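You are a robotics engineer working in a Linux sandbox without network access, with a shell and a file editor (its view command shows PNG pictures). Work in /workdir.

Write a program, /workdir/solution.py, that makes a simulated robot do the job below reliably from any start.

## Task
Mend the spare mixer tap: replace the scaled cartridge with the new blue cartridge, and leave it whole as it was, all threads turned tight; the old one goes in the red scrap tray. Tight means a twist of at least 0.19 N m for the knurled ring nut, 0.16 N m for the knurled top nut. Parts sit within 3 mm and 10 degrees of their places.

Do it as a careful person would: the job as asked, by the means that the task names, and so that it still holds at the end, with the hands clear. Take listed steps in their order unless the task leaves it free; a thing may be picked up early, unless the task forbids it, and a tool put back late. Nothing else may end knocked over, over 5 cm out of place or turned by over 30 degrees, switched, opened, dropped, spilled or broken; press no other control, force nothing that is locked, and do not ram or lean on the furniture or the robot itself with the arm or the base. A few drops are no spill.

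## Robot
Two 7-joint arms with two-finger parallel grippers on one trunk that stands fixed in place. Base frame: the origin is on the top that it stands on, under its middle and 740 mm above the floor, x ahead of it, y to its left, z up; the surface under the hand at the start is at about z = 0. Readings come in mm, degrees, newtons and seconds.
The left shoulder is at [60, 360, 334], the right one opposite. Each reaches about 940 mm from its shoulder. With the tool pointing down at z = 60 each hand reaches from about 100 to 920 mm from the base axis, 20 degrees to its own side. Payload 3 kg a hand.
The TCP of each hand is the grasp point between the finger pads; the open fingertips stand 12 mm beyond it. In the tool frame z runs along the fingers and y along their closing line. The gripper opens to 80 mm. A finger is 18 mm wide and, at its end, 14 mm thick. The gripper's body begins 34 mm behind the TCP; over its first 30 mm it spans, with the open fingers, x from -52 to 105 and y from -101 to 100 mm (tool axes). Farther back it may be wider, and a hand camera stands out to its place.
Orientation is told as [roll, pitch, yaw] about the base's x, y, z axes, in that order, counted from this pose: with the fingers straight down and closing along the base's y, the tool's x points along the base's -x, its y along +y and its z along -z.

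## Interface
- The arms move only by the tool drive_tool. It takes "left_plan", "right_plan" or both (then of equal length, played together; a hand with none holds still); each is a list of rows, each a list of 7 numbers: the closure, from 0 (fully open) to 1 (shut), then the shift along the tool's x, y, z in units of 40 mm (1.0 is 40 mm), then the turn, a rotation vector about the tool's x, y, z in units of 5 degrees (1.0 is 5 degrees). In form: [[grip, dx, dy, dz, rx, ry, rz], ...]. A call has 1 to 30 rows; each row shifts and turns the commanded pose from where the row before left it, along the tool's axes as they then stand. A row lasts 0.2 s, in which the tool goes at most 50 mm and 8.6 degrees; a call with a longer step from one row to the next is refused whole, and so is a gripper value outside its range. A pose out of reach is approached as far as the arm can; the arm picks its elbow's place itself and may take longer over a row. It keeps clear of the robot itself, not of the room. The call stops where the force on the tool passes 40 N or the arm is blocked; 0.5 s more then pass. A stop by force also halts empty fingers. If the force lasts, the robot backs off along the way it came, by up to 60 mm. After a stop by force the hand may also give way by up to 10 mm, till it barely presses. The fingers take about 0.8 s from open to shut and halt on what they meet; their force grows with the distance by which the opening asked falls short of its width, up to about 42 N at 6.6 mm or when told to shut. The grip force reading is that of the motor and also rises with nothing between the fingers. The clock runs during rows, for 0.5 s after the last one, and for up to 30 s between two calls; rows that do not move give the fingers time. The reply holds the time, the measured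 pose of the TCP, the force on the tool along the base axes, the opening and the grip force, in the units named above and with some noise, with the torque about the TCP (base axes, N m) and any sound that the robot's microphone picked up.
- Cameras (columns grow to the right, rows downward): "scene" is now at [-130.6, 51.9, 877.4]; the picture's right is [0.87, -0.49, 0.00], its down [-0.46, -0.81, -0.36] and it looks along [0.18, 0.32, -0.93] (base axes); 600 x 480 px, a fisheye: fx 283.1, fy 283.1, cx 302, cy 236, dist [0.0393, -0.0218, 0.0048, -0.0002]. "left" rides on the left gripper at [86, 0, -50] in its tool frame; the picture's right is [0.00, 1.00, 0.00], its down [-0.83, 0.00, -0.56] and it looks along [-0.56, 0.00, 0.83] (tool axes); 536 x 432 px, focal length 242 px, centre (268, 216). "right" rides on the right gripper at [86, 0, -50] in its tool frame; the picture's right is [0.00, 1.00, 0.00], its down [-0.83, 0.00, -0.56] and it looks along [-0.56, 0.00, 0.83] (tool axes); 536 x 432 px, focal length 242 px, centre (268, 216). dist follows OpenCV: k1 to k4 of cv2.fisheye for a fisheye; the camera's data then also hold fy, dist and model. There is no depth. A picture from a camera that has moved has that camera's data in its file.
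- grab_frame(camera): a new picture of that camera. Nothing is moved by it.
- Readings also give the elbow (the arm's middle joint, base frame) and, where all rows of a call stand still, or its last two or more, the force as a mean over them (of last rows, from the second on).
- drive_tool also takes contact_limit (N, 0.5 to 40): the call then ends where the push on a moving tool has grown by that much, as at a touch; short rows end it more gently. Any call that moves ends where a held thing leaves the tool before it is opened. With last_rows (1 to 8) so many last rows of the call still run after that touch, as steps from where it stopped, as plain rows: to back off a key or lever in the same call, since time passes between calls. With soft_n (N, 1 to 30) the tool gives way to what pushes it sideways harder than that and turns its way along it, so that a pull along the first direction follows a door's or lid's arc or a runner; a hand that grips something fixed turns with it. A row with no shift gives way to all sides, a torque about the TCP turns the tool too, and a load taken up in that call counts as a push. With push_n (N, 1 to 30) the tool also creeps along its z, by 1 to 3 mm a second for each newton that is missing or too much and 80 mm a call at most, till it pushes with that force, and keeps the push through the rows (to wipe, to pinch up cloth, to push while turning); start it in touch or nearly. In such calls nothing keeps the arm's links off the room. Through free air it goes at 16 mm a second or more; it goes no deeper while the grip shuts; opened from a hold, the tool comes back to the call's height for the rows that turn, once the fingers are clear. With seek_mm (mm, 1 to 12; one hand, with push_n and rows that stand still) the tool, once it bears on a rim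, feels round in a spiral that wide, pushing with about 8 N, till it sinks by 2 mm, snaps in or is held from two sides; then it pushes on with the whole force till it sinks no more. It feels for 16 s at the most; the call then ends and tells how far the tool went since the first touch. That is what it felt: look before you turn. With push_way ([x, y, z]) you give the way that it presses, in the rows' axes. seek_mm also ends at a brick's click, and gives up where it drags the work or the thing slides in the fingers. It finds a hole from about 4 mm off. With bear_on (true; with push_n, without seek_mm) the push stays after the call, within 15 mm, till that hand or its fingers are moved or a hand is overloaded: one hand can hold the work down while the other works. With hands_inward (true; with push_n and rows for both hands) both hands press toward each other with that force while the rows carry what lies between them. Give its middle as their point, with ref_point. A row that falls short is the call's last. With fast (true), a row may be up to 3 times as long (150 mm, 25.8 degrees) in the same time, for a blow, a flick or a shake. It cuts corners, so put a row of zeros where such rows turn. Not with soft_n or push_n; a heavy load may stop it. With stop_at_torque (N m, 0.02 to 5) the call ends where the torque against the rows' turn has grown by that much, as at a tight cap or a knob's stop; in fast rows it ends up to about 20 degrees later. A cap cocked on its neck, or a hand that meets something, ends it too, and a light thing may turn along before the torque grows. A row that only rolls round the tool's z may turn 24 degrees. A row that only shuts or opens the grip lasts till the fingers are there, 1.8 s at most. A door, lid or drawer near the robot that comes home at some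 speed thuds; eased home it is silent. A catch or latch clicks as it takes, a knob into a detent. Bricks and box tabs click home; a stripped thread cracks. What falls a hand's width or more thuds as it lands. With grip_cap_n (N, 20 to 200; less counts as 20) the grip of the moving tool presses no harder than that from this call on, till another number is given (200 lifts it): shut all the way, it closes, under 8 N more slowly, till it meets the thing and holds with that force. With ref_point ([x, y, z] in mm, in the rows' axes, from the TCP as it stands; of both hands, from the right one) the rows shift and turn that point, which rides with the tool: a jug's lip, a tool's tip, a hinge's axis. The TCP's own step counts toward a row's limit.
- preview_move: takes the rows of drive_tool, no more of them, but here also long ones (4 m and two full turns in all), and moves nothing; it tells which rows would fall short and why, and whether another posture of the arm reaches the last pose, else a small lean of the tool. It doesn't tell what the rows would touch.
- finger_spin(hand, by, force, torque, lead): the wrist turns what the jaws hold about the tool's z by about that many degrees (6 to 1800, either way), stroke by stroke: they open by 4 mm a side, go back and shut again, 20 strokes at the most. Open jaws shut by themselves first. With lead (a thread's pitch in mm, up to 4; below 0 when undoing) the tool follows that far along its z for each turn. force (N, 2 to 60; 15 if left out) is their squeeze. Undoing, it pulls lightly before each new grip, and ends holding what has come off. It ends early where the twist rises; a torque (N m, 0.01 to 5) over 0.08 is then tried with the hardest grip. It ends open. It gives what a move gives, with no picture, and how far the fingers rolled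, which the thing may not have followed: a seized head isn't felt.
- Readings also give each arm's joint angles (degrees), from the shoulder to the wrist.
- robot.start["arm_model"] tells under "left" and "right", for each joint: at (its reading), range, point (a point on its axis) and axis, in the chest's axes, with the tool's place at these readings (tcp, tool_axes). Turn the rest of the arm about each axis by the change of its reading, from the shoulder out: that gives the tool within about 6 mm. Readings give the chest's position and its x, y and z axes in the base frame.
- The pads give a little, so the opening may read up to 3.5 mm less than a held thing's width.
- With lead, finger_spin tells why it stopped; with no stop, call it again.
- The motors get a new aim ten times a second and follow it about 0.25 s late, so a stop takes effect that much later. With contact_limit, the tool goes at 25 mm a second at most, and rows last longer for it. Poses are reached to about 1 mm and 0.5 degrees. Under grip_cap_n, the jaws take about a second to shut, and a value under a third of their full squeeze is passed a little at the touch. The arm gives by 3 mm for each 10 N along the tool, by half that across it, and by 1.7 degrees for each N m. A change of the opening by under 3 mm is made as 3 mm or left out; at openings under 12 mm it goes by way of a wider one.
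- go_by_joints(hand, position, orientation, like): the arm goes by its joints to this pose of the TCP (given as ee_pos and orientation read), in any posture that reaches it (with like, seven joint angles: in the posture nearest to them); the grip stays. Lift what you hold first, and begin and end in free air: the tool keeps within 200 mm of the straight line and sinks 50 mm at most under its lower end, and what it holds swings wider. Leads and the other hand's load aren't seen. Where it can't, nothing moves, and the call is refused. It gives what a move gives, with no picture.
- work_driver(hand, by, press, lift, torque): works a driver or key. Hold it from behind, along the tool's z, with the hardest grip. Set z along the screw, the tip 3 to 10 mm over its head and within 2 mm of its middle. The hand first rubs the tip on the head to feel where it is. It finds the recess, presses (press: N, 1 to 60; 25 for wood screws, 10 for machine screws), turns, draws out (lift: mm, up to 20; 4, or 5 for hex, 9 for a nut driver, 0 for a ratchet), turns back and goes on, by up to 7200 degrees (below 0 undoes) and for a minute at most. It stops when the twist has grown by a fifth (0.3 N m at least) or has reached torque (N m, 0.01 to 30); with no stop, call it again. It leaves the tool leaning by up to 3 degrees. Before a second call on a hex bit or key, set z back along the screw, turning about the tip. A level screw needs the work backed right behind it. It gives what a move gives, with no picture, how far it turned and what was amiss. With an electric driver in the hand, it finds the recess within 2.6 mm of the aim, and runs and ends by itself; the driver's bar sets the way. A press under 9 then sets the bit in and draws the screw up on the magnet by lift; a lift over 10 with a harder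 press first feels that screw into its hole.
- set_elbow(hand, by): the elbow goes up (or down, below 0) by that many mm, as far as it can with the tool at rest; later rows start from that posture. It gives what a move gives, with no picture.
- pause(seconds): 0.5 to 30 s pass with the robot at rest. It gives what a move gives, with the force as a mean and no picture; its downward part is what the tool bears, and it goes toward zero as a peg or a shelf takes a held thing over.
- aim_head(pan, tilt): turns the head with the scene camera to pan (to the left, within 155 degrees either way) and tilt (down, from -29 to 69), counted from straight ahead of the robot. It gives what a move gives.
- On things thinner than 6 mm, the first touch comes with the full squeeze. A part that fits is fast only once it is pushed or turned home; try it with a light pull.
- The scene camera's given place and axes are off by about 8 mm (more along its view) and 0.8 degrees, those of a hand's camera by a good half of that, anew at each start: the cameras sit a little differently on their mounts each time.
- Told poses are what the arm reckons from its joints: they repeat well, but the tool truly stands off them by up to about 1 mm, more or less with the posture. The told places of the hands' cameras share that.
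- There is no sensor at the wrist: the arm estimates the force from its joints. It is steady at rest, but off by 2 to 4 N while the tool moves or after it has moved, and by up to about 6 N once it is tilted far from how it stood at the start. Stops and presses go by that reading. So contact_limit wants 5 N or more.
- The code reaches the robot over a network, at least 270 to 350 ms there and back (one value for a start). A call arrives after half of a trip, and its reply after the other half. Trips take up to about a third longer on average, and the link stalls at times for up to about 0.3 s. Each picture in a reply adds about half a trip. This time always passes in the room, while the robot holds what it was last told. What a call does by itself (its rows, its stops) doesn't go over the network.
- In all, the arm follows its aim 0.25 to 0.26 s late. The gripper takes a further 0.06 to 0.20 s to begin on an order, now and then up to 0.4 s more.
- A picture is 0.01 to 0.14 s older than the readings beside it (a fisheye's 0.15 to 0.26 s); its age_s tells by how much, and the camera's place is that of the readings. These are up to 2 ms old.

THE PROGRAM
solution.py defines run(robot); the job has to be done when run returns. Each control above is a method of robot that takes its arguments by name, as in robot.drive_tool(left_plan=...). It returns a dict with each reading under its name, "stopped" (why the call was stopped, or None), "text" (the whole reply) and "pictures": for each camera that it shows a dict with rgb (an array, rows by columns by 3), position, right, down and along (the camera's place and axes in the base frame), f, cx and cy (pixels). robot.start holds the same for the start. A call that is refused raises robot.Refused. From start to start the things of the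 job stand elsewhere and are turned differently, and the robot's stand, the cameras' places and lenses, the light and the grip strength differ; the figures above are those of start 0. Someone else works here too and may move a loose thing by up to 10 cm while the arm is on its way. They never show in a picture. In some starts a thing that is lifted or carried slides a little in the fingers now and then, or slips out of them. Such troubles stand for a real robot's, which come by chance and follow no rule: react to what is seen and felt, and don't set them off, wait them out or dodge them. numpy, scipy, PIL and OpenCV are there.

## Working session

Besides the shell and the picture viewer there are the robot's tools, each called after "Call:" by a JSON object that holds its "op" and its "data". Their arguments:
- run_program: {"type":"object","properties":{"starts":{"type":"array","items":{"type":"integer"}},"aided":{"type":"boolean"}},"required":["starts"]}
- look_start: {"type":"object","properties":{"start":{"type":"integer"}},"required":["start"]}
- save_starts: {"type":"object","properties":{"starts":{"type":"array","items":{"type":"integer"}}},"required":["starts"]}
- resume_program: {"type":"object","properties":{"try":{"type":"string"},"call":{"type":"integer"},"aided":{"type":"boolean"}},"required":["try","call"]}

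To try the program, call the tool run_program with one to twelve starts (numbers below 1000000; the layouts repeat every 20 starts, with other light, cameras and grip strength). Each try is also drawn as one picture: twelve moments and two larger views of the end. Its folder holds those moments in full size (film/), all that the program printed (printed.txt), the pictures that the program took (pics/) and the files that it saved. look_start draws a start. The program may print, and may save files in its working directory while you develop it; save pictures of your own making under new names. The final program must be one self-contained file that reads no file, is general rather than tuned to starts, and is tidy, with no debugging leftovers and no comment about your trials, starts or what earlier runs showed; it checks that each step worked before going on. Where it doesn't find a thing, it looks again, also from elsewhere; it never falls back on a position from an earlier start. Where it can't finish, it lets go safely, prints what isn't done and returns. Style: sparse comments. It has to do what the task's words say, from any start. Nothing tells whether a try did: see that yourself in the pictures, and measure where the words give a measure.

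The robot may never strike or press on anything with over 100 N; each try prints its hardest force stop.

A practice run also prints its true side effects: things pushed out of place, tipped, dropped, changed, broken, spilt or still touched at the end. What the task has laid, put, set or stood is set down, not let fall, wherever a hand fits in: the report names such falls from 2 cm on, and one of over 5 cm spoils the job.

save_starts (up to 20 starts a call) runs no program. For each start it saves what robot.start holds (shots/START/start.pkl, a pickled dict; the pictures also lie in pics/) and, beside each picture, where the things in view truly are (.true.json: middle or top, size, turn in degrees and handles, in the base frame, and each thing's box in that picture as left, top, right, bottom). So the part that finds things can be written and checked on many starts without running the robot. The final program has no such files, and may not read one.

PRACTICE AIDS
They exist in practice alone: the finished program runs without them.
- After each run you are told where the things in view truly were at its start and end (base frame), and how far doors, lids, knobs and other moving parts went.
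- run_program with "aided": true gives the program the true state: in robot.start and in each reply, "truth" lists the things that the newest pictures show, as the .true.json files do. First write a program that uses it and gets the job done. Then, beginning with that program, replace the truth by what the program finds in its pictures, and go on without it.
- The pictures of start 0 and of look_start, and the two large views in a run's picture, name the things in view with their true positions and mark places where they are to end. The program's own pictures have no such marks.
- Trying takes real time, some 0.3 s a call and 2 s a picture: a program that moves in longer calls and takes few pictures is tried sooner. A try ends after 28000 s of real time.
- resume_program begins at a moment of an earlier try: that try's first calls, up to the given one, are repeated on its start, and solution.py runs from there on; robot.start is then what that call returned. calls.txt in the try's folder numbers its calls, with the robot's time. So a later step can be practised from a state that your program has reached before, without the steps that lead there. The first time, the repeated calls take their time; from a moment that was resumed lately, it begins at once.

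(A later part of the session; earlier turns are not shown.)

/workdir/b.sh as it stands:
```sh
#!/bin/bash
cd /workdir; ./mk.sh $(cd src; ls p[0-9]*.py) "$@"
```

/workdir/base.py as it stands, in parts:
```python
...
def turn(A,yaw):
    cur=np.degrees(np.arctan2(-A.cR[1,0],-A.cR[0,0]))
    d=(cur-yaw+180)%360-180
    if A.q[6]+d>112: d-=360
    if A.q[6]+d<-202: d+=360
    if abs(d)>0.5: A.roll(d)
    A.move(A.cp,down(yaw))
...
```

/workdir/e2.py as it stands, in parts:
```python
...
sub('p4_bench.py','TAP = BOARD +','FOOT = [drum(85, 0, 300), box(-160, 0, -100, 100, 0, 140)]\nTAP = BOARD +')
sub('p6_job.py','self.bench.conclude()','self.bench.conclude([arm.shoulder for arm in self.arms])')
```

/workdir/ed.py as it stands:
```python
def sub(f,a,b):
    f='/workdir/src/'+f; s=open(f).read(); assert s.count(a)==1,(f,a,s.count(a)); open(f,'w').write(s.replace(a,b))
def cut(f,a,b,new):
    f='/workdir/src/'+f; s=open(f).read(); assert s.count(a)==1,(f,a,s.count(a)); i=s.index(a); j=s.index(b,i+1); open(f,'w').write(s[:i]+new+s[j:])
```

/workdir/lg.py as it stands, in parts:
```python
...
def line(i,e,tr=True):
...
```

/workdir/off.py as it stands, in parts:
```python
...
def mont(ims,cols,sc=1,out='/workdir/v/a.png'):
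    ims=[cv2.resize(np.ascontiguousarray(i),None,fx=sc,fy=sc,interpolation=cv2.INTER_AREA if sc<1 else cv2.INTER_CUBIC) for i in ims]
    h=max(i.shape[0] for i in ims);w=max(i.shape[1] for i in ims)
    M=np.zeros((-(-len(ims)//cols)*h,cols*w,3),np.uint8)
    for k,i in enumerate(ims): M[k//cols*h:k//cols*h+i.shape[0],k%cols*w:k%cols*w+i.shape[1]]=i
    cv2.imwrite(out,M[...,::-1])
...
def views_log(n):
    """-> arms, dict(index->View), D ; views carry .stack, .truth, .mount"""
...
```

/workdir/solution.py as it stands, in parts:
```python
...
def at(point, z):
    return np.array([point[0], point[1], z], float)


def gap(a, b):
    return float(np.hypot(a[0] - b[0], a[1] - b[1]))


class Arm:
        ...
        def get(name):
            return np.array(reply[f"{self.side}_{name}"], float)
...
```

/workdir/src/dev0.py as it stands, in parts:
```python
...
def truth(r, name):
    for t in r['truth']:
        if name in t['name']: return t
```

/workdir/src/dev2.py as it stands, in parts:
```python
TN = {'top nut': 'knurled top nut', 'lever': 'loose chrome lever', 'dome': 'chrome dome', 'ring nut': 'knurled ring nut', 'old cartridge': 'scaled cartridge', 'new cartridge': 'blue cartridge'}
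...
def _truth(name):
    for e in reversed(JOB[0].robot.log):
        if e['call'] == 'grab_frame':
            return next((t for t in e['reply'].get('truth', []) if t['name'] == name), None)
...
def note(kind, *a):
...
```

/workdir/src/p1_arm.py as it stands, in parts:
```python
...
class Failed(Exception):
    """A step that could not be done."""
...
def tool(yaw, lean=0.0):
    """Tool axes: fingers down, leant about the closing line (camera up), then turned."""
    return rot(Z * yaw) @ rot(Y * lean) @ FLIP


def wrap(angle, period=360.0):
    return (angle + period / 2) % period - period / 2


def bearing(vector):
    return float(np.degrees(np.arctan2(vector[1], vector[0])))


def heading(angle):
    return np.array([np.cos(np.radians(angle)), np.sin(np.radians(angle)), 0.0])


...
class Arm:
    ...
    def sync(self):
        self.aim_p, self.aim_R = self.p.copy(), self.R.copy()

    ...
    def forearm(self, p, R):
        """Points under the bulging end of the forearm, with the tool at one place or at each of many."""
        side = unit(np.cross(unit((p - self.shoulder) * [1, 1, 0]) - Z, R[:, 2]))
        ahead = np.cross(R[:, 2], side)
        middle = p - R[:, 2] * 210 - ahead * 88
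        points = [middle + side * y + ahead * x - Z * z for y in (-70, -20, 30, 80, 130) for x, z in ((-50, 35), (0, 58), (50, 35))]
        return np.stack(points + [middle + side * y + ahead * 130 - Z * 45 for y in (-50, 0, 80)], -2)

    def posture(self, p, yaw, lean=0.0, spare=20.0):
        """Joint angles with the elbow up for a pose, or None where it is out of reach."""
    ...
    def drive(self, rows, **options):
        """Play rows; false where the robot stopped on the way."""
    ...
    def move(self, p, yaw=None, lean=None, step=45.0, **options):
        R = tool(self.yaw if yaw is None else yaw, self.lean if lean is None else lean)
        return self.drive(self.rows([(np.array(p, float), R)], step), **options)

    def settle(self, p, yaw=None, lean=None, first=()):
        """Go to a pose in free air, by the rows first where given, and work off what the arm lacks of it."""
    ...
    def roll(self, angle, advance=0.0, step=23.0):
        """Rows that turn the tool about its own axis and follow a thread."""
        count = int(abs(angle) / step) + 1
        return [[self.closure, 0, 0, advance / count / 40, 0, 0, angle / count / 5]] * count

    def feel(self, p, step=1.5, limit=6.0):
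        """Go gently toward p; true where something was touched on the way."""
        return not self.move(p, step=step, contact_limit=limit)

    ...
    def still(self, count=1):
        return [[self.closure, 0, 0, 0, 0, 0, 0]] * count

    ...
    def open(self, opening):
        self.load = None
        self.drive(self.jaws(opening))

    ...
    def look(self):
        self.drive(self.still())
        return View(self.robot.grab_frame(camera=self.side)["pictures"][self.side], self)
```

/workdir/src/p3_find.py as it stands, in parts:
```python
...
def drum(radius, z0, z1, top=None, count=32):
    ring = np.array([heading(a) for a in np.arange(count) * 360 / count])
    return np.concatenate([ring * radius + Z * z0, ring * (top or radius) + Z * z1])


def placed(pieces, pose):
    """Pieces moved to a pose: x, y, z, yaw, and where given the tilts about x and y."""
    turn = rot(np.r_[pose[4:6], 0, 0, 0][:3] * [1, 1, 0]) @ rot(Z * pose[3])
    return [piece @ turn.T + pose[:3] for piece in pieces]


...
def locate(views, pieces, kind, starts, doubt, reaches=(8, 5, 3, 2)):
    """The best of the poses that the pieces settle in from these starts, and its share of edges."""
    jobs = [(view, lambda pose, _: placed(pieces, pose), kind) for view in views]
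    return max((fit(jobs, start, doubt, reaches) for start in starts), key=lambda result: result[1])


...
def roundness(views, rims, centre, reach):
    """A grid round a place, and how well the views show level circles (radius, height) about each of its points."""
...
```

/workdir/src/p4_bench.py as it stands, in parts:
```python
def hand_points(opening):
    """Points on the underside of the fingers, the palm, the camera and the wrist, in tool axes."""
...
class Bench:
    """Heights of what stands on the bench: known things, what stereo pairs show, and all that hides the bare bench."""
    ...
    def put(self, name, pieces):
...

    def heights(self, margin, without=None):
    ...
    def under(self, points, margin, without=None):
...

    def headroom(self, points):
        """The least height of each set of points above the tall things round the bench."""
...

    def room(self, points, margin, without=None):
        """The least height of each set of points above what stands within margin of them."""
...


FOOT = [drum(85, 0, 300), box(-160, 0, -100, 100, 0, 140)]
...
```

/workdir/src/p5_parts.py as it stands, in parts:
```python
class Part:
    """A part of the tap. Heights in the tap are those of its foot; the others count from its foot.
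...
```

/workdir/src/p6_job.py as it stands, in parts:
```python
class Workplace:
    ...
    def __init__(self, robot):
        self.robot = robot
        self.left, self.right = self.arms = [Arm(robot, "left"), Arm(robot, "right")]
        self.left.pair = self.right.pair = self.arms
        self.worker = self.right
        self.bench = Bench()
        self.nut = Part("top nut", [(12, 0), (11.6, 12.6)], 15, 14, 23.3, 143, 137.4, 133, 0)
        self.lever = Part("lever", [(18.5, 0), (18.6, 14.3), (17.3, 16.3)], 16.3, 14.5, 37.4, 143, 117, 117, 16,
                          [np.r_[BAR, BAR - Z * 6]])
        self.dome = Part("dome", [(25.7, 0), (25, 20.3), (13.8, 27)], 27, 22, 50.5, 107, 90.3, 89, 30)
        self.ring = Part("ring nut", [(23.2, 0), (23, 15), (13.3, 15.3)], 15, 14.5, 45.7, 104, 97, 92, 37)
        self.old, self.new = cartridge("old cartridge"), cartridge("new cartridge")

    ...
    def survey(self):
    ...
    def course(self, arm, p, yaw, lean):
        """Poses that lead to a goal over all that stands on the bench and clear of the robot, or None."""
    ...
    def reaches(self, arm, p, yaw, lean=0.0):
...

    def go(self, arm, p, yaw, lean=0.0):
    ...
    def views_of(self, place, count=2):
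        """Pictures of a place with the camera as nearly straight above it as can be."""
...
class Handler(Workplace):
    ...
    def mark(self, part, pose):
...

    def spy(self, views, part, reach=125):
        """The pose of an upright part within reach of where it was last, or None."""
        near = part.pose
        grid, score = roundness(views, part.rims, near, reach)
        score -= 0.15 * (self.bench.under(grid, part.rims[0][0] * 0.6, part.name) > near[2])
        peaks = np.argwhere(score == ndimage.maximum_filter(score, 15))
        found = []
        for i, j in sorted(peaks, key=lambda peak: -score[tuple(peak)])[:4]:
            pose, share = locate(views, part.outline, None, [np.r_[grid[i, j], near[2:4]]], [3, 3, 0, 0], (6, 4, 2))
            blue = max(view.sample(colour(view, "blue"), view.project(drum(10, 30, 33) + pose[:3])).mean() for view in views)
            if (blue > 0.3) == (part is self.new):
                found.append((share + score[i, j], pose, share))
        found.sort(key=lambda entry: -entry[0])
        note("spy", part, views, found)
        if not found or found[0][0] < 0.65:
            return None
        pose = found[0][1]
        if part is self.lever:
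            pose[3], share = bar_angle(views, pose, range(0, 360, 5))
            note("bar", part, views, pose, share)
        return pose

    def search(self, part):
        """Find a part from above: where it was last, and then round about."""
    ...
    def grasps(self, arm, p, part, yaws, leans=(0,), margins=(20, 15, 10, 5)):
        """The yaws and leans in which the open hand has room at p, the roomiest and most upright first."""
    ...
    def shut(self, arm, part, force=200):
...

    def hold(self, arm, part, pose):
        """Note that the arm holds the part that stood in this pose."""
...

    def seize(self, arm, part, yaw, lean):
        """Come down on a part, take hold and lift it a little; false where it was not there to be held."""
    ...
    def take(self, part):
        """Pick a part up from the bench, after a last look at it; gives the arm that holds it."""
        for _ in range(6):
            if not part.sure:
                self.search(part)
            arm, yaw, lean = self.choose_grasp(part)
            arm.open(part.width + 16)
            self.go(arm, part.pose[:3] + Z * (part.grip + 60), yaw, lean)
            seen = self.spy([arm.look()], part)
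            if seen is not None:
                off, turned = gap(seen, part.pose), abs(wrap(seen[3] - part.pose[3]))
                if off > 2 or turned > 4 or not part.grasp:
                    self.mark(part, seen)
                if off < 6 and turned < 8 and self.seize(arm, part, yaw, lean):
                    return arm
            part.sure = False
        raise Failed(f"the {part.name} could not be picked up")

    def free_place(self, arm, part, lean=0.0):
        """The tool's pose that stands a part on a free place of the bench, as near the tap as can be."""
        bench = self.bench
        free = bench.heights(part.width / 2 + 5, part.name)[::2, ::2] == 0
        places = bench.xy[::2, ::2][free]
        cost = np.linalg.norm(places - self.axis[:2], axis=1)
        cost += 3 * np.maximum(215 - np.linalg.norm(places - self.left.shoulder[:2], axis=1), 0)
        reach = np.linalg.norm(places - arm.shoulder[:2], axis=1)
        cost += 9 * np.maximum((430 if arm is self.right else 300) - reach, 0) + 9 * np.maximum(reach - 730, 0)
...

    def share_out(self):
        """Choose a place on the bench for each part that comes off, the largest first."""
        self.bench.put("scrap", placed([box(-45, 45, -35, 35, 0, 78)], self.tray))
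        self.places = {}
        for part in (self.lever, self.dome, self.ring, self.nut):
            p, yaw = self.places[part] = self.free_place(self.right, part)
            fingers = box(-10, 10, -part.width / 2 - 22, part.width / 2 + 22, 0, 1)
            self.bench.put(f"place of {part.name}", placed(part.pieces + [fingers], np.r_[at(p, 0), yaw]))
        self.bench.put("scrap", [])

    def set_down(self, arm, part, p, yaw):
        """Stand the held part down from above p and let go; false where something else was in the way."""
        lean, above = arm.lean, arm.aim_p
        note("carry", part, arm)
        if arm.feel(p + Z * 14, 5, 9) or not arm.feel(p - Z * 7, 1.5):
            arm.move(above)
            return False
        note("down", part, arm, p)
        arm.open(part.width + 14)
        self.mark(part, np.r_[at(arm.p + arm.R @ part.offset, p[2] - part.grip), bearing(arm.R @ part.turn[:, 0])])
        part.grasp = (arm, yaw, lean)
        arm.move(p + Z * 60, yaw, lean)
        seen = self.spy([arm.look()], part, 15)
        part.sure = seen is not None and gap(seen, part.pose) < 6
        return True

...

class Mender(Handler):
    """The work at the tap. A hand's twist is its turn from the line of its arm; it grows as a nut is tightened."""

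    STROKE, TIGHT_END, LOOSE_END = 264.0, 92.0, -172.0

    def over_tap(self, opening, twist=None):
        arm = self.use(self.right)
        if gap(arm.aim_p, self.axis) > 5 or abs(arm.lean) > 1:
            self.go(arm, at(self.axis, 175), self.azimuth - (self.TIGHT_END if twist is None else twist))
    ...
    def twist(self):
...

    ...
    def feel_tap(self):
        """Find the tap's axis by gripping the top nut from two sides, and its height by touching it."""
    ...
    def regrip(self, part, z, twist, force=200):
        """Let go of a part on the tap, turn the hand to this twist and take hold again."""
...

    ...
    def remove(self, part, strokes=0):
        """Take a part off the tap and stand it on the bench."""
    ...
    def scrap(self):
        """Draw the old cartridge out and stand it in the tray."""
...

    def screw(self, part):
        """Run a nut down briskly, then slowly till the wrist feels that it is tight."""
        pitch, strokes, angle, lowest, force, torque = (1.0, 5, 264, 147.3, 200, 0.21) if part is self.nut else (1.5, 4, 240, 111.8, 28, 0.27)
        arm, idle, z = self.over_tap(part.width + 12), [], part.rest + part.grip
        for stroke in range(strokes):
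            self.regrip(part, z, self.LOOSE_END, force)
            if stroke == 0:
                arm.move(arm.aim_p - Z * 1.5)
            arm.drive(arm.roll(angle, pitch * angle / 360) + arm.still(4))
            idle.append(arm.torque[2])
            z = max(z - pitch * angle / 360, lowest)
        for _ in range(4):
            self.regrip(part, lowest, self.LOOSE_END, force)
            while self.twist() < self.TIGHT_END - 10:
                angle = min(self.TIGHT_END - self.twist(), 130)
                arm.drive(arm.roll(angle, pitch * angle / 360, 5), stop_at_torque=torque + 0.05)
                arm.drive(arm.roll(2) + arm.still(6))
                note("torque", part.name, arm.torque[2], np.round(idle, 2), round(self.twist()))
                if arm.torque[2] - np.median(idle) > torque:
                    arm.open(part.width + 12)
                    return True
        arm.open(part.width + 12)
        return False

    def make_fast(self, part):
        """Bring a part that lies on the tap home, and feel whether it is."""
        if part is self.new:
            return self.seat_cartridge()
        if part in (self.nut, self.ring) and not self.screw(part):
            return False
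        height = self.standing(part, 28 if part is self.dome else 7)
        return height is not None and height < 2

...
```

View /workdir/v/a.png

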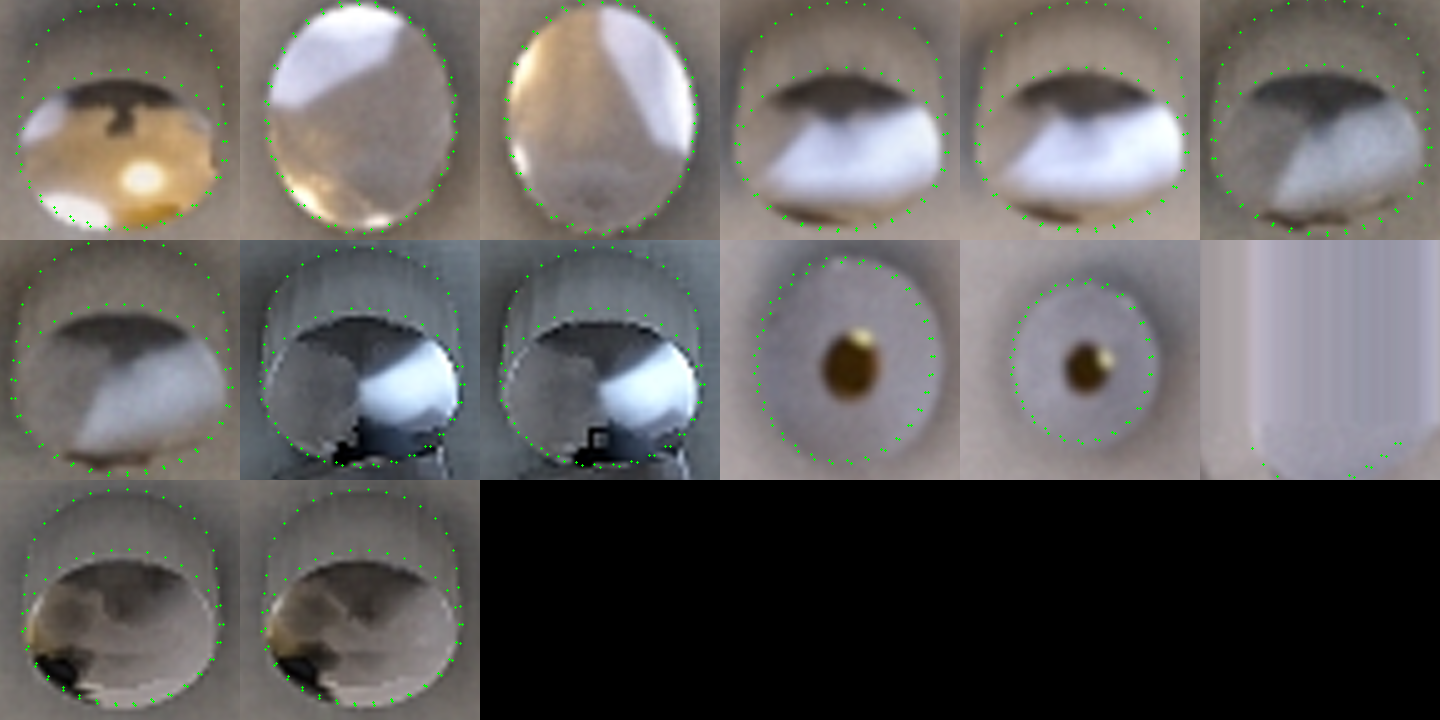

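```bash
cd /workdir && cat > t11.py <<'E'
from off import *
S=[]
for n in ['024_start1','025_start43','025_start51','025_start58','026_start43','027_start42','027_start60','027_start64','027_start65','027_start66','027_start68','027_start70','027_start67']:
    A,V,D=views_log(n)
    for v in V.values():
        t=v.truth.get('knurled top nut')
        if 'top nut' in v.stack and 'note' not in v.stack and t and t['centre'][2]<12 and t['tilt']==0 and gap(v.tcp,t['centre'])<120 and v.tcp[2]>40: S.append((v,at(t['centre'],0)))
print(len(S))
def test(outline,rims,dx=(0,)):
    E=[];sc=[]
    for v,c in S:
        v.arm.mount=v.mount
        grid,score=roundness([v],rims,c,12); i=np.unravel_index(score.argmax(),score.shape)
        pose,share=locate([v],outline,None,[np.r_[grid[i]+v.tool[:2,0]*k,0,0] for k in dx],[3,3,0,0],(6,4,2))
        E.append((pose[:3]-c)@v.tool[:,0]); sc.append(share+score[i])
    E=np.array(E); return f"bad {np.sum(np.abs(E)>2)} mean {E.mean():.1f} sd {E.std():.1f} max {np.abs(E).max():.1f} score min {min(sc):.2f} med {np.median(sc):.2f}"
for r,z in ((11.6,12.6),(11,12.6),(11,13.4),(10.5,13.4),(11.3,13.4),(11,14.2)):
    rims=[(12,0),(r,z)]
    print(r,z,'full',test([drum(12,0,12),drum(r,z,z)],rims),'| cap',test([drum(r,z,z)],rims[1:]))
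E
python t11.py
```

```text
35
11.6 12.6 full bad 15 mean 1.2 sd 2.3 max 4.9 score min 0.60 med 0.80 | cap bad 8 mean -0.3 sd 2.0 max 5.0 score min 0.74 med 1.11
11 12.6 full bad 14 mean 1.1 sd 2.4 max 5.1 score min 0.56 med 0.82 | cap bad 10 mean 0.8 sd 2.3 max 5.1 score min 0.67 med 0.99
11 13.4 full bad 15 mean 1.5 sd 2.4 max 5.6 score min 0.56 med 0.86 | cap bad 12 mean 1.4 sd 2.4 max 5.8 score min 0.66 med 1.01
10.5 13.4 full bad 12 mean 1.3 sd 2.0 max 5.7 score min 0.52 med 0.79 | cap bad 13 mean 3.1 sd 4.4 max 12.8 score min 0.55 med 0.81
11.3 13.4 full bad 16 mean 1.9 sd 2.3 max 5.1 score min 0.57 med 0.81 | cap bad 9 mean 0.8 sd 2.3 max 6.9 score min 0.65 med 1.10
11 14.2 full bad 15 mean 2.0 sd 2.5 max 6.0 score min 0.56 med 0.86 | cap bad 10 mean 1.5 sd 2.2 max 6.2 score min 0.66 med 1.05
```

```bash
cd /workdir
python lg.py 027_start66 385 446 'screw' | cut -c1-150 | sed 's/install:top nut\/make_fast:top nut\///'; grep -h "torque top" runs/027*/notes.txt | cut -c1-80 | awk '{printf "%s:%s ",$1,$5}'
```

```text
393 676s r /screw:top nut/over_tap/move [282.2  44.9 175. ] y-31 w35.6 F[0 2 0] T0.04 
394 677s r lever/screw:top nut/over_tap [282.4  44.6 175.1] y-31 w35.6 F[ 0  2 -1] T-0.01 
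395 682s r :top nut/make_fast:top nut/screw:top nut/regrip:top nut/settle [282.2  44.9 151.5] y-127 w35.6 F[1 1 0] T-0.05 
396 683s r ut/make_fast:top nut/screw:top nut/regrip:top nut/shut:top nut [282.   45.  151.5] y-127 w22.8 F[0 2 0] T-0.05 
397 684s r end:lever/screw:top nut/move [282.   45.1 151.5] y-127 w22.8 F[0 1 3] T-0.04 
398 688s r mend:lever/screw:top nut [281.6  45.  150.4] y-31 w22.8 F[-4  4  6] T0.00 
399 693s r :top nut/make_fast:top nut/screw:top nut/regrip:top nut/settle [281.7  44.8 150.2] y-127 w35.8 F[0 1 1] T0.04 
400 694s r ut/make_fast:top nut/screw:top nut/regrip:top nut/shut:top nut [281.8  44.8 150.2] y-127 w23.0 F[0 1 1] T0.03 
401 698s r mend:lever/screw:top nut [282.   44.7 149.6] y-31 w23.0 F[0 0 3] T0.04 
402 702s r :top nut/make_fast:top nut/screw:top nut/regrip:top nut/settle [282.3  44.8 148.9] y-127 w35.0 F[0 1 0] T-0.01 
403 704s r :top nut/make_fast:top nut/screw:top nut/regrip:top nut/settle [281.6  44.  149.7] y-127 w35.0 F[1 1 0] T-0.02 
404 706s r :top nut/make_fast:top nut/screw:top nut/regrip:top nut/settle [281.7  45.4 149.7] y-127 w35.0 F[0 1 0] T0.00 
405 707s r ut/make_fast:top nut/screw:top nut/regrip:top nut/shut:top nut [281.9  45.  150.7] y-127 w23.0 F[2 0 2] T0.01 
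406 711s r mend:lever/screw:top nut [281.5  44.8 150. ] y-31 w23.0 F[1 1 3] T-0.09 
407 715s r :top nut/make_fast:top nut/screw:top nut/regrip:top nut/settle [282.3  44.8 149.4] y-127 w35.0 F[0 1 0] T0.03 
408 716s r ut/make_fast:top nut/screw:top nut/regrip:top nut/shut:top nut [282.1  45.  149.4] y-127 w22.6 F[-1  2  0] T0.02 
409 720s r mend:lever/screw:top nut [281.7  44.7 148.8] y-31 w22.6 F[0 1 4] T0.00 
410 725s r :top nut/make_fast:top nut/screw:top nut/regrip:top nut/settle [282.   44.8 147.8] y-127 w35.6 F[1 1 0] T-0.02 
411 726s r :top nut/make_fast:top nut/screw:top nut/regrip:top nut/settle [281.9  44.7 148.8] y-127 w35.6 F[1 1 0] T-0.07 
412 728s r ut/make_fast:top nut/screw:top nut/regrip:top nut/shut:top nut [281.7  44.7 148.8] y-127 w22.6 F[1 1 0] T-0.03 
413 732s r mend:lever/screw:top nut [282.1  44.8 147.9] y-31 w22.6 F[0 1 0] T-0.01 
414 736s r :top nut/make_fast:top nut/screw:top nut/regrip:top nut/settle [281.9  44.3 146.9] y-127 w35.6 F[0 1 0] T-0.02 
415 737s r ut/make_fast:top nut/screw:top nut/regrip:top nut/shut:top nut [281.7  44.5 146.9] y-127 w22.6 F[-1  2 -1] T0.03 
416 744s r mend:lever/screw:top nut [281.9  44.9 146.5] y104 w22.6 F[0 0 0] T0.14 STOP stopped in row 27 (right hand
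417 746s r mend:lever/screw:top nut [281.9  44.9 146.5] y102 w22.6 F[0 0 1] T0.13 
418 750s r mend:lever/screw:top nut [282.   44.9 146.5] y64 w22.8 F[1 0 1] T-0.05 STOP stopped in row 9 (right hand)
419 752s r mend:lever/screw:top nut [282.   44.9 146.5] y63 w22.6 F[1 0 2] T0.09 
420 758s r mend:lever/screw:top nut [281.7  44.8 146.3] y-30 w22.8 F[0 1 0] T0.29 
421 760s r mend:lever/screw:top nut [281.7  44.8 146.3] y-32 w23.0 F[2 4 0] T0.15 
422 764s r :top nut/make_fast:top nut/screw:top nut/regrip:top nut/settle [282.   44.7 147.4] y-126 w35.0 F[1 2 0] T0.01 
423 765s r ut/make_fast:top nut/screw:top nut/regrip:top nut/shut:top nut [281.7  44.9 147.4] y-126 w23.0 F[0 4 1] T-0.11 
424 768s r mend:lever/screw:top nut [281.8  44.9 147.4] y-145 w22.6 F[0 3 1] T0.06 STOP stopped in row 6 (right hand
425 770s r mend:lever/screw:top nut [281.8  44.9 147.4] y-147 w22.8 F[0 3 0] T0.07 
426 771s r mend:lever/screw:top nut [281.9  45.  147.3] y-151 w22.8 F[0 3 0] T-0.06 STOP stopped in row 2 (right han
427 773s r mend:lever/screw:top nut [281.9  44.9 147.3] y-153 w22.8 F[0 3 0] T0.17 
428 780s r mend:lever/screw:top nut [281.8  45.1 147. ] y78 w23.0 F[0 2 1] T0.26 
429 782s r mend:lever/screw:top nut [281.8  45.1 147. ] y75 w22.8 F[0 2 1] T0.17 
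430 784s r mend:lever/screw:top nut [282.   45.1 147. ] y62 w22.6 F[0 1 0] T-0.09 STOP stopped in row 4 (right hand)
431 786s r mend:lever/screw:top nut [282.   45.1 146.9] y61 w22.6 F[0 1 0] T0.13 
432 789s r mend:lever/screw:top nut [282.5  45.3 147. ] y32 w22.6 F[0 0 0] T-0.08 STOP stopped in row 8 (right hand)
433 791s r mend:lever/screw:top nut [282.5  45.3 146.9] y30 w22.8 F[0 1 0] T0.11 
434 794s r mend:lever/screw:top nut [282.9  44.9 146.9] y3 w22.6 F[0 0 1] T-0.11 STOP stopped in row 8 (right hand):
435 796s r mend:lever/screw:top nut [282.8  44.9 146.9] y2 w22.6 F[1 3 0] T0.25 
436 797s r end:lever/screw:top nut/open [282.8  44.9 146.8] y1 w35.6 F[0 1 0] T0.04 
574:0.08 576:0.03 582:-0.1 584:-0.04 586:0.12 588:-0.18 590:-0.01 592:0.02 594:0.0 596:0.18 740:-0.12 742:0.07 744:0.17 487:0.07 489:0.13 491:0.33 445:0.1 447:0.15 449:0.19 454:0.0 456:0.08 458:0.12 460:0.07 462:0.05 464:0.2 466:0.26 441:0.12 443:0.29 418:0.13 420:0.09 422:0.15 426:0.07 428:0.17 430:0.17 432:0.13 434:0.11 436:0.25 728:0.11 730:0.26 732:0.13 734:0.19 739:0.19 741:0.19 743:0.13 745:0.21 747:0.14 749:0.19 751:0.1 753:0.35 442:0.08 444:0.3 
```

```bash
cd /workdir && sed -n '412,420p' runs/027_start66/calls.txt | cut -c1-150; cat > solution.py <<'E'
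import numpy as np
def run(robot):
    def step(a, n=6):
        r = robot.drive_tool(right_plan=[[1,0,0,0,0,0,a/5]] + [[1,0,0,0,0,0,0]]*n)
        return r
    out=[]; tot=0
    for a in [12]*4+[5]*44+[-3]*24:
        r=step(a); tot+=a
        out.append(f"{tot}:{r['right_torque'][2]:.2f}/{r['right_opening']:.1f}")
    print(' '.join(out)); print(r['right_grasp_force'], r['text'][-400:])
E
```

```text
412 726.3 s drive_tool
413 727.5 s drive_tool
414 731.5 s drive_tool
415 735.9 s drive_tool
416 737.1 s drive_tool
417 744.0 s drive_tool
418 746.2 s drive_tool
419 749.6 s drive_tool
420 751.8 s drive_tool
```

Call:
{"op": "resume_program", "data": {"try": "027_start66", "call": 416, "aided": true}}

```text
start 66: the program ran to its end; ended at 899 s after 72 calls; force stops 0; side effects: mend top is still touched; picture: runs/029_start66/film.png
truly, at the start (base frame, mm): blue cartridge middle [180.0, 105.0, 36.0], turned -81.0 degrees; loose chrome lever middle [282.0, 85.0, 125.0], turned -90.0 degrees; chrome dome middle [282.0, 45.0, 103.0], turned -90.0 degrees; knurled top nut middle [282.0, 45.0, 141.0], turned -90.0 degrees; mend scrap top [282.0, 285.0, 4.0], turned -90.0 degrees; pan support middle [347.0, 600.0, 22.0], turned -70.0 degrees; vent tube middle [462.0, -93.0, 51.0], turned 90.0 degrees; tap leaflet middle [613.0, 240.0, 133.0], turned -93.0 degrees; vent tube middle [462.0, -155.0, 51.0], turned 90.0 degrees; vent tube middle [462.0, -217.0, 51.0], turned 90.0 degrees; vent stand middle [462.0, -155.0, 23.0], turned -90.0 degrees; green baby bottle middle [357.0, -100.0, 55.0], turned -70.0 degrees; red scrap tray middle [282.0, 285.0, 13.0], turned -90.0 degrees
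truly, at the end (base frame, mm): loose chrome lever middle [282.0, 84.0, 125.0], turned -90.0 degrees; chrome dome middle [282.0, 45.0, 103.0], turned -91.0 degrees; knurled top nut middle [282.0, 45.0, 141.0], turned -178.0 degrees; scaled cartridge middle [281.0, 283.0, 40.0], turned -70.0 degrees; mend scrap top [282.0, 285.0, 4.0], turned -90.0 degrees; yellow hood middle [247.0, -93.0, 23.0], turned 90.0 degrees; green baby bottle middle [357.0, -100.0, 55.0], turned -70.0 degrees; vent tube middle [462.0, -93.0, 51.0], turned 90.0 degrees; pink collar middle [247.0, -171.0, 10.0], turned 90.0 degrees; red scrap tray middle [282.0, 285.0, 13.0], turned -90.0 degrees; vent stand middle [462.0, -155.0, 23.0], turned -90.0 degrees; teat middle [247.0, -249.0, 19.0], turned 90.0 degrees; tap leaflet middle [613.0, 240.0, 133.0], turned -93.0 degrees; green hood middle [247.0, -327.0, 23.0], turned 90.0 degrees
12:-0.01/22.6 24:-0.06/22.6 36:-0.02/22.6 48:-0.04/22.6 53:0.03/22.6 58:-0.02/22.6 63:0.00/22.6 68:-0.01/22.6 73:-0.04/22.6 78:0.01/22.6 83:0.02/22.6 88:0.01/22.6 93:-0.05/22.6 98:-0.04/22.6 103:-0.14/22.6 108:-0.11/22.6 113:-0.13/22.6 118:-0.12/22.6 123:-0.10/22.6 128:0.05/22.6 133:0.01/22.6 138:0.13/22.8 143:0.10/23.0 148:0.10/23.0 153:0.10/22.8 158:-0.06/22.6 163:0.18/22.6 168:0.25/22.6 173:0.10/22.8 178:0.05/23.0 183:-0.05/23.0 188:-0.10/22.6 193:0.20/22.6 198:0.28/22.6 203:0.15/22.8 208:0.14/23.0 213:0.02/23.0 218:0.07/22.8 223:0.05/22.6 228:0.18/22.6 233:0.17/22.8 238:0.11/23.0 243:0.20/23.0 248:0.07/22.8 253:0.03/22.6 258:0.14/22.6 263:0.15/22.8 268:0.10/23.0 265:-0.01/22.8 262:-0.15/22.6 259:0.03/22.6 256:-0.15/22.6 253:-0.21/22.6 250:-0.11/22.8 247:-0.14/22.8 244:-0.06/22.6 241:-0.28/22.6 238:-0.08/22.6 235:-0.01/22.6 232:-0.05/22.6 229:0.05/22.6 226:0.12/22.6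 223:0.01/22.6 220:0.05/22.6 217:0.09/22.6 214:0.03/22.6 211:0.10/22.6 208:0.04/22.6 205:0.00/22.6 202:0.02/22.6 199:0.06/22.6 196:0.05/22.6
36.9 ht_mean force: [1.38, 2.23, 0.39]
right_torque: [-0.19, 0.2, 0.05]
right_opening: 22.6
right_grasp_force: 36.9
right_joint angles: [38.0, 4.9, 22.8, 144.9, -3.9, 30.6, 26.9]
right_elbow: [121.0, -272.0, 642.3]
right joints allow a turn about the tool's z of: [90.0, -240.0]
chest position: [0.2, 0.0, 334.3]
chest axes: [[1.0, 0.0, 0.0], [0.0, 1.0, 0.0], [0.0, 0.0, 1.0]]
head pan, tilt: [48.3, 63.3]
```

```bash
cd /workdir
cat > src/p5_parts.py <<'E'


class Part:
    """A part of the tap. Heights in the tap are those of its foot; the others count from its foot.

    rims: the circles (radius, height) that show on it; hollow: the radius of the opening in its foot;
    grip, width: where and how wide it is held; entry: where it starts to go onto the tap; rest: where
    it then comes to lie; seat: where it is home; probe: the opening with which the fingertips feel its top."""

    def __init__(self, name, rims, height, hollow, grip, width, entry, rest, seat, probe, extra=()):
        self.name, self.height, self.width = name, height, width
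        self.entry, self.rest, self.seat, self.probe = entry, rest, seat, probe
        self.form = rims, hollow, grip, list(extra)
        self.pose = self.grasp = None
        self.sure = False
        self.offset, self.turn = Z * grip, FLIP
        self.lie(0)

    def lie(self, pitch):
        """Take the shape that it has upright (0), on its side (90) or upside down (180)."""
        rims, hollow, grip, extra = self.form
        radius, shoulder = rims[0][0], rims[1][1]
        waist = shoulder / 2 if hollow else grip
        self.pitch, self.middle = pitch, Z * {0: waist, 90: radius, 180: self.height - waist}[pitch]
        self.grip = max(radius if pitch == 90 else grip, 17) if pitch else grip

        def laid(pieces):
            return [(piece - Z * waist) @ rot(Y * pitch).T + self.middle for piece in pieces]

        self.pieces = laid([drum(radius, 0, rims[-1][1]), drum(7, 0, self.height)] + extra)
        if pitch == 90:
            self.outline = laid([drum(radius, 0, shoulder)] + [drum(r, shoulder, z) for r, z in rims[2:] if z > shoulder + 3])
        else:
            rims = [rims[1], rims[0], (hollow, 0)] if pitch else rims
            self.outline = laid([drum(radius, 0, shoulder)] + [drum(r, z, z) for r, z in rims[1:]])
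            self.rims = [(r, self.height - z if pitch else z) for r, z in rims]

    def carried(self):
        """Its points in the axes of the tool that holds it."""
        points = np.concatenate([np.linspace(piece.mean(0), piece, 4).reshape(-1, 3) for piece in self.pieces])
        return points[::3] @ self.turn.T + self.offset


def cartridge(name):
    return Part(name, [(17.3, 0), (17.3, 33), (12.5, 46)], 72, 0, 49, 24.8, 101, 71, 71, 0)


CARTRIDGE = [drum(17.3, 0, 33), drum(12.5, 33, 46)]
CARTRIDGE_TOP = [drum(17.3, 33, 33), drum(12.5, 33, 46)]
E
cat > e3.py <<'E'
from ed import *
f='p6_job.py'
sub(f,'(11.6, 12.6)], 15, 14,','(11.6, 12.6)], 15, 3.3, 14,')
sub(f,'(17.3, 16.3)], 16.3, 14.5,','(17.3, 16.3)], 16.3, 5, 14.5,')
sub(f,'(13.8, 27)], 27, 22,','(13.8, 27)], 27, 24, 22,')
sub(f,'(13.3, 15.3)], 15, 14.5,','(13.3, 15.3)], 15, 20, 14.5,')
cut(f,'    def free_place(','    def share_out','''    def free_place(self, arm, part, leans=(0.0,)):
        """The tool's pose that stands a part on a free place near the tap, with room for the hand in these leans."""
        bench = self.bench
        free = bench.heights(part.width / 2 + 5, part.name)[::2, ::2] == 0
        places = bench.xy[::2, ::2][free]
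        cost = np.linalg.norm(places - self.axis[:2], axis=1)
        cost += 3 * np.maximum(215 - np.linalg.norm(places - self.left.shoulder[:2], axis=1), 0)
        reach = np.linalg.norm(places - arm.shoulder[:2], axis=1)
        cost += 9 * np.maximum((430 if arm is self.right else 300) - reach, 0) + 9 * np.maximum(reach - 730, 0)
        toward = (places - arm.shoulder[:2]) / reach[:, None]
        cost += 3 * np.maximum(130 - np.abs(toward @ [-arm.shoulder[1], arm.shoulder[0]]), 0)
        cost[places[:, 0] > 570] = np.inf
        order = np.argsort(cost)[:1200]
        places, cost = np.c_[places[order], np.full(len(order), part.grip)], cost[order]
        yaws = np.arange(0, 360, 15)
        costs = np.full((len(yaws), len(places)), np.inf)
        for row, yaw in zip(costs, yaws):
            turns = [tool(yaw, lean) for lean in leans]
            hand = places[:, None] + np.concatenate([hand_points(part.width + 16) @ R.T for R in turns])
            foot = places[:, None] + part.carried() @ turns[0].T
            clear = np.min([bench.headroom(arm.forearm(places, R)) for R in turns], axis=0) > 20
            for margin in (8, 15, 25):
                bare = bench.under(foot, min(margin + 4, 18), part.name).max(1) == 0
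                fits = clear & bare & (bench.room(hand, margin, part.name) > 5)
                row[fits] = cost[fits] - 3 * margin
        for _ in range(400):
            row, column = np.unravel_index(costs.argmin(), costs.shape)
            if not np.isfinite(costs[row, column]):
                break
            p, yaw = places[column], yaws[row]
            if all(arm.posture(p, yaw, lean) is not None for lean in leans):
                poses = self.course(arm, p, yaw, leans[0])
                if poses and (len(leans) == 1 or arm.can(poses[::4] + [(p, tool(yaw, lean)) for lean in leans])):
                    return p, yaw
            costs[np.ix_(np.abs(wrap(yaws - yaw)) < 20, np.linalg.norm(places - p, axis=1) < 22)] = np.inf
        raise Failed(f"there is no room for the {part.name}")

''')
cut(f,'    def set_down(','class Mender','''    def touch_down(self, arm, part, p):
        """Lower the held part till it stands at p; false where something else was in the way."""
        above = arm.aim_p
        note("carry", part, arm)
        if arm.feel(p + Z * (16 if part is self.lever else 10), 5, 9) or not arm.feel(p - Z * 7, 1.5):
            arm.move(above)
            return False
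        note("down", part, arm, p)
        self.mark(part, np.r_[at(arm.p + arm.R @ part.offset, p[2] - part.grip), bearing(arm.R @ part.turn[:, 0])])
        return True

    def set_down(self, arm, part, p, yaw):
        if not self.touch_down(arm, part, p):
            return False
        arm.open(part.width + 14)
        part.grasp = (arm, yaw, arm.lean)
        arm.move(p + Z * 60)
        seen = self.spy([arm.look()], part, 15)
        part.sure = seen is not None and gap(seen, part.pose) < 6
        return True

    def lay_aside(self, arm, part):
        self.bench.put(f"place of {part.name}", [])
        for attempt in range(3):
            p, yaw = self.places.pop(part, (None, None))
            if p is None or self.bench.under(p, part.width / 2 + 4) > 0 or not self.grasps(arm, p, part, [yaw], [arm.lean]):
                p, yaw = self.free_place(arm, part, [arm.lean])
            self.go(arm, p + Z * 60, yaw, arm.lean)
            if self.set_down(arm, part, p, yaw):
                return part.sure or self.search(part)
            self.bench.put(f"in the way of {part.name} {attempt}", [drum(40, 0, 80) + at(p, 0)])
        raise Failed(f"the {part.name} could not be set down")

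    def stand_up(self, arm, part, goal=0):
        """Carry a part that has fallen over to a roomy place, and tip it there by quarter turns about the closing line."""
        forward = part.pitch == 180 or (arm.R @ part.turn[:, 0]) @ heading(arm.yaw) < 0
        first, last = (-33, 55) if forward else (45, -45 if part.height > 50 else -30)
        p, yaw = self.free_place(arm, part, [arm.lean, first, (first + last) / 2, min(last, 48)])
        self.go(arm, p + Z * 60, yaw, arm.lean)
        if not self.touch_down(arm, part, p):
            raise Failed(f"the {part.name} could not be set down")
        while part.pitch != goal:
            arm.open(part.width + 7)
            p = at(arm.aim_p, max(part.grip, 17))
            arm.move(p + Z * 2)
            arm.settle(p, yaw, first)
            if not self.shut(arm, part):
                break
            self.hold(arm, part, part.pose)
            middle, corners = part.offset + part.turn @ part.middle, part.carried()
            part.lie(abs(part.pitch - 90))
            lean = min(last, 55 if part.grip > 20 else 46)
            z = -(corners @ tool(yaw, lean).T)[:, 2].min()
            arm.move(at(p, 15 + max(p[2], np.linalg.norm(corners[:, ::2], axis=1).max())))
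            arm.move(arm.aim_p, yaw, lean)
            arm.move(at(p, z + 8))
            arm.feel(at(p, max(z - 2, 16 if lean < 50 else 21.5)), 1.2)
            note("tumble", part.name, part.pitch, z, arm.p[2], arm.force)
            self.mark(part, np.r_[at(arm.p + arm.R @ middle, 0), yaw + 180 * forward])
        arm.open(part.width + 14)
        arm.move(arm.aim_p + Z * 80)


''')
cut(f,'    def screw(','    def make_fast','''    def tight(self, need, idle):
        """Turn on in small steps; true where the wrist feels the twist, or the pads climb over the nut's flats with it."""
        arm, twists, widths = self.right, [], []
        for _ in range(8):
            arm.drive(arm.roll(4) + arm.still(5))
            twists.append(arm.torque[2] - idle)
            widths.append(arm.opening)
            if len(twists) > 1 and min(twists[-2:]) > need + 0.08:
                note("torque", twists, widths)
                return True
        note("torque", twists, widths)
        climbed = np.max(widths - np.minimum.accumulate(widths)) > 0.1
        return climbed and max(twists) > need and np.mean(twists) > need / 2

    def screw(self, part):
        """Run a nut down briskly, then slowly till it is tight."""
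        pitch, strokes, angle, lowest, force, need = (1.0, 5, 264, 147.3, 200, 0.16) if part is self.nut else (1.5, 4, 240, 111.8, 28, 0.19)
        arm, idle, z = self.over_tap(part.width + 12), [], part.rest + part.grip
        for stroke in range(strokes):
            self.regrip(part, z, self.LOOSE_END, force)
            if stroke == 0:
                arm.move(arm.aim_p - Z * 1.5)
            for _ in range(2):
                arm.drive(arm.roll(angle / 2, pitch * angle / 720) + arm.still(4))
                idle.append(arm.torque[2])
            z = max(z - pitch * angle / 360, lowest)
        note("idle", idle)
        for _ in range(4):
            self.regrip(part, lowest, self.LOOSE_END, force)
            while self.twist() < self.TIGHT_END - 40:
                angle = min(self.TIGHT_END - 30 - self.twist(), 190)
                watch = {"stop_at_torque": 0.35} if part is self.ring else {}
                arm.drive(arm.roll(angle, pitch * angle / 500, 5 if watch else 8), **watch)
                if self.tight(need, np.median(idle)):
                    arm.open(part.width + 12)
                    return True
        arm.open(part.width + 12)
        return False

''')
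sub(f,'''                found.append((share + score[i, j], pose, share))''','''                found.append((share + score[i, j] + 0.15 * (gap(pose, near) < 6), pose, share))''')
sub(f,'''            if not part.sure:
                self.search(part)
            arm, yaw, lean = self.choose''','''            if not part.sure or part is self.nut:
                self.search(part)
            arm, yaw, lean = self.choose''')
sub(f,'''                if off > 2 or turned > 4 or not part.grasp:
''','''                if part is not self.nut and (off > 2 or turned > 4 or not part.grasp):
''')
E
python e3.py && cat > src/x5.py <<'E'


def _true_pose(self, part):
    t = _truth(TN[part.name])
    note("true", part.name, str(part.pitch), part.pose, str(t and (t['centre'], t['yaw'], t['tilt'], t['size'])))
    return t
def _grab(self, part, yaws, lean=0):
    arm = self.right
    p = part.pose[:3] + Z * part.grip
    _, yaw, lean = next(o for o in self.grasps(arm, p, part, yaws, (0, 15, -15)) if self.reaches(arm, p, o[1], o[2]))
    arm.open(part.width + 16)
    self.go(arm, p + Z * 60, yaw, lean)
    assert self.seize(arm, part, yaw, lean)
    return arm
def _mend(self):
    self.survey(); self.share_out(); self.feel_tap()
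    self.remove(self.nut, 5); self.remove(self.lever)
    self.bench.put("spindle", placed([drum(26, 0, 143)], self.tap))
    self.remove(self.dome); self.remove(self.ring, 4)
    self.bench.put("spindle", []); self.scrap()
    note("ready")
    for part in (self.new, self.nut, self.ring, self.dome):
        try:
            arm = self.take(part)
            # upright -> side (forward turn), pictures, -> on
            for goal in ((90, 0) if part is self.new else (90, 180, 0)):
                if goal == 90: part.turn = arm.R.T @ rot(Z * (arm.yaw + 180))
                if goal == 180:
                    _lie = part.lie; part.lie = lambda pitch: _lie(180)
                self.stand_up(arm, part, goal)
                if goal == 180: part.lie = _lie
                if goal == 90: part.pose[3] += 180
                self.views_of(part.pose, 3); t = _true_pose(self, part)
                if abs(t['tilt'] - part.pitch) > 20: note("WRONG"); part.lie(int(round(t['tilt'] / 90) * 90))
                c = np.array(t['centre'], float)
                if part is not self.new: part.pose[:2] = c[:2]
                elif part.pitch: part.pose[:2] = (c + heading(part.pose[3]) * 13)[:2]
                self.mark(part, part.pose)
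                if goal:
                    yaws = range(0, 360, 20) if part.pitch != 90 else [part.pose[3] + (0 if goal == 90 and part is not self.new else 180)]
                    arm = _grab(self, part, yaws)
                    if goal == 90 and part is not self.new: part.turn = arm.R.T @ rot(Z * (arm.yaw + 180))
        except Exception:
            note("exc", traceback.format_exc()[-400:])
            self.right.open(80); self.right.move(at(self.right.aim_p, 200))
Mender.mend = _mend
E
./b.sh dev1.py dev2.py x5.py
```

```text
1628 ../solution.py
```

```bash
cd /workdir && python - <<'E'
from ed import *
sub('x5.py','''    self.survey(); self.share_out(); self.feel_tap()
''','''    self.survey()
    if min(gap(self.new.pose, p) for p in ((180, 105), (155, 164))) > 8:
        self.survey = lambda: None
        return _old_mend(self)
    self.share_out(); self.feel_tap()
''')
sub('x5.py','def _mend(self):','_old_mend = Mender.mend\ndef _mend(self):')
E
./b.sh dev1.py dev2.py x5.py; cat > sim.py <<'E'
"""offline Mender built from a survey log (previews always pass)"""
from off import *
import off
off.note=lambda *a:None
def mender(n):
    A,V,D=views_log(n); V=[v for v in V.values() if 'survey' in v.stack]
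    rb=A['left'].robot; rb.preview_move=lambda **k:{'text':''}
    m=Mender(rb); m.left,m.right=m.arms=[A['left'],A['right']]; m.worker=m.right
    it=iter(V); m.station=lambda *a,**k:(next(it),next(it)); m.park_left=lambda:None
    m.right.swing=lambda *a:None; m.right.look=lambda:next(it)
    m.survey(); m.right.sync(); return m,V,D
def col(H):
    im=cv2.applyColorMap(np.clip(H*255/300,0,255).astype(np.uint8),cv2.COLORMAP_TURBO)[...,::-1].copy(); im[H==0]=255
    return im[::-1,::-1][:,20:-10]
if __name__=='__main__':
    ims=[]
    for n in sys.argv[1:]:
        t=time.time(); m,V,D=mender(n); t1=time.time(); m.share_out(); print(n,round(t1-t,1),round(time.time()-t1,1),{p.name:(np.round(v[0][:2]),v[1]) for p,v in m.places.items()})
        try:
            m.ring.lie(180); print('  tumble',m.free_place(m.right,m.ring,[0,-33,11,48]))
        except Failed as e: print(e)
        ims.append(col(m.bench.heights(1)))
    mont(ims,3,1.9)
E
python sim.py 028_start68 028_start42 028_start43 028_start60 028_start56
```

```text
1633 ../solution.py
028_start68 2.8 3.0 {'lever': (array([100., 120.]), np.int64(270)), 'dome': (array([340., 330.]), np.int64(345)), 'ring nut': (array([ 10., 140.]), np.int64(45)), 'top nut': (array([280., 380.]), np.int64(210))}
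there is no room for the ring nut
028_start42 2.7 3.1 {'lever': (array([180., 100.]), np.int64(180)), 'dome': (array([180., 180.]), np.int64(165)), 'ring nut': (array([100., 150.]), np.int64(90)), 'top nut': (array([130., 210.]), np.int64(120))}
there is no room for the ring nut
028_start43 2.8 3.1 {'lever': (array([150., 120.]), np.int64(15)), 'dome': (array([370., 110.]), np.int64(180)), 'ring nut': (array([370., 210.]), np.int64(0)), 'top nut': (array([190., 190.]), np.int64(0))}
there is no room for the ring nut
028_start60 2.9 3.3 {'lever': (array([240., 210.]), np.int64(120)), 'dome': (array([340., 110.]), np.int64(330)), 'ring nut': (array([290., 280.]), np.int64(60)), 'top nut': (array([360., 200.]), np.int64(0))}
there is no room for the ring nut
028_start56 2.7 3.2 {'lever': (array([160.,  60.]), np.int64(225)), 'dome': (array([340., 250.]), np.int64(15)), 'ring nut': (array([250., 260.]), np.int64(240)), 'top nut': (array([280., 330.]), np.int64(90))}
there is no room for the ring nut
```

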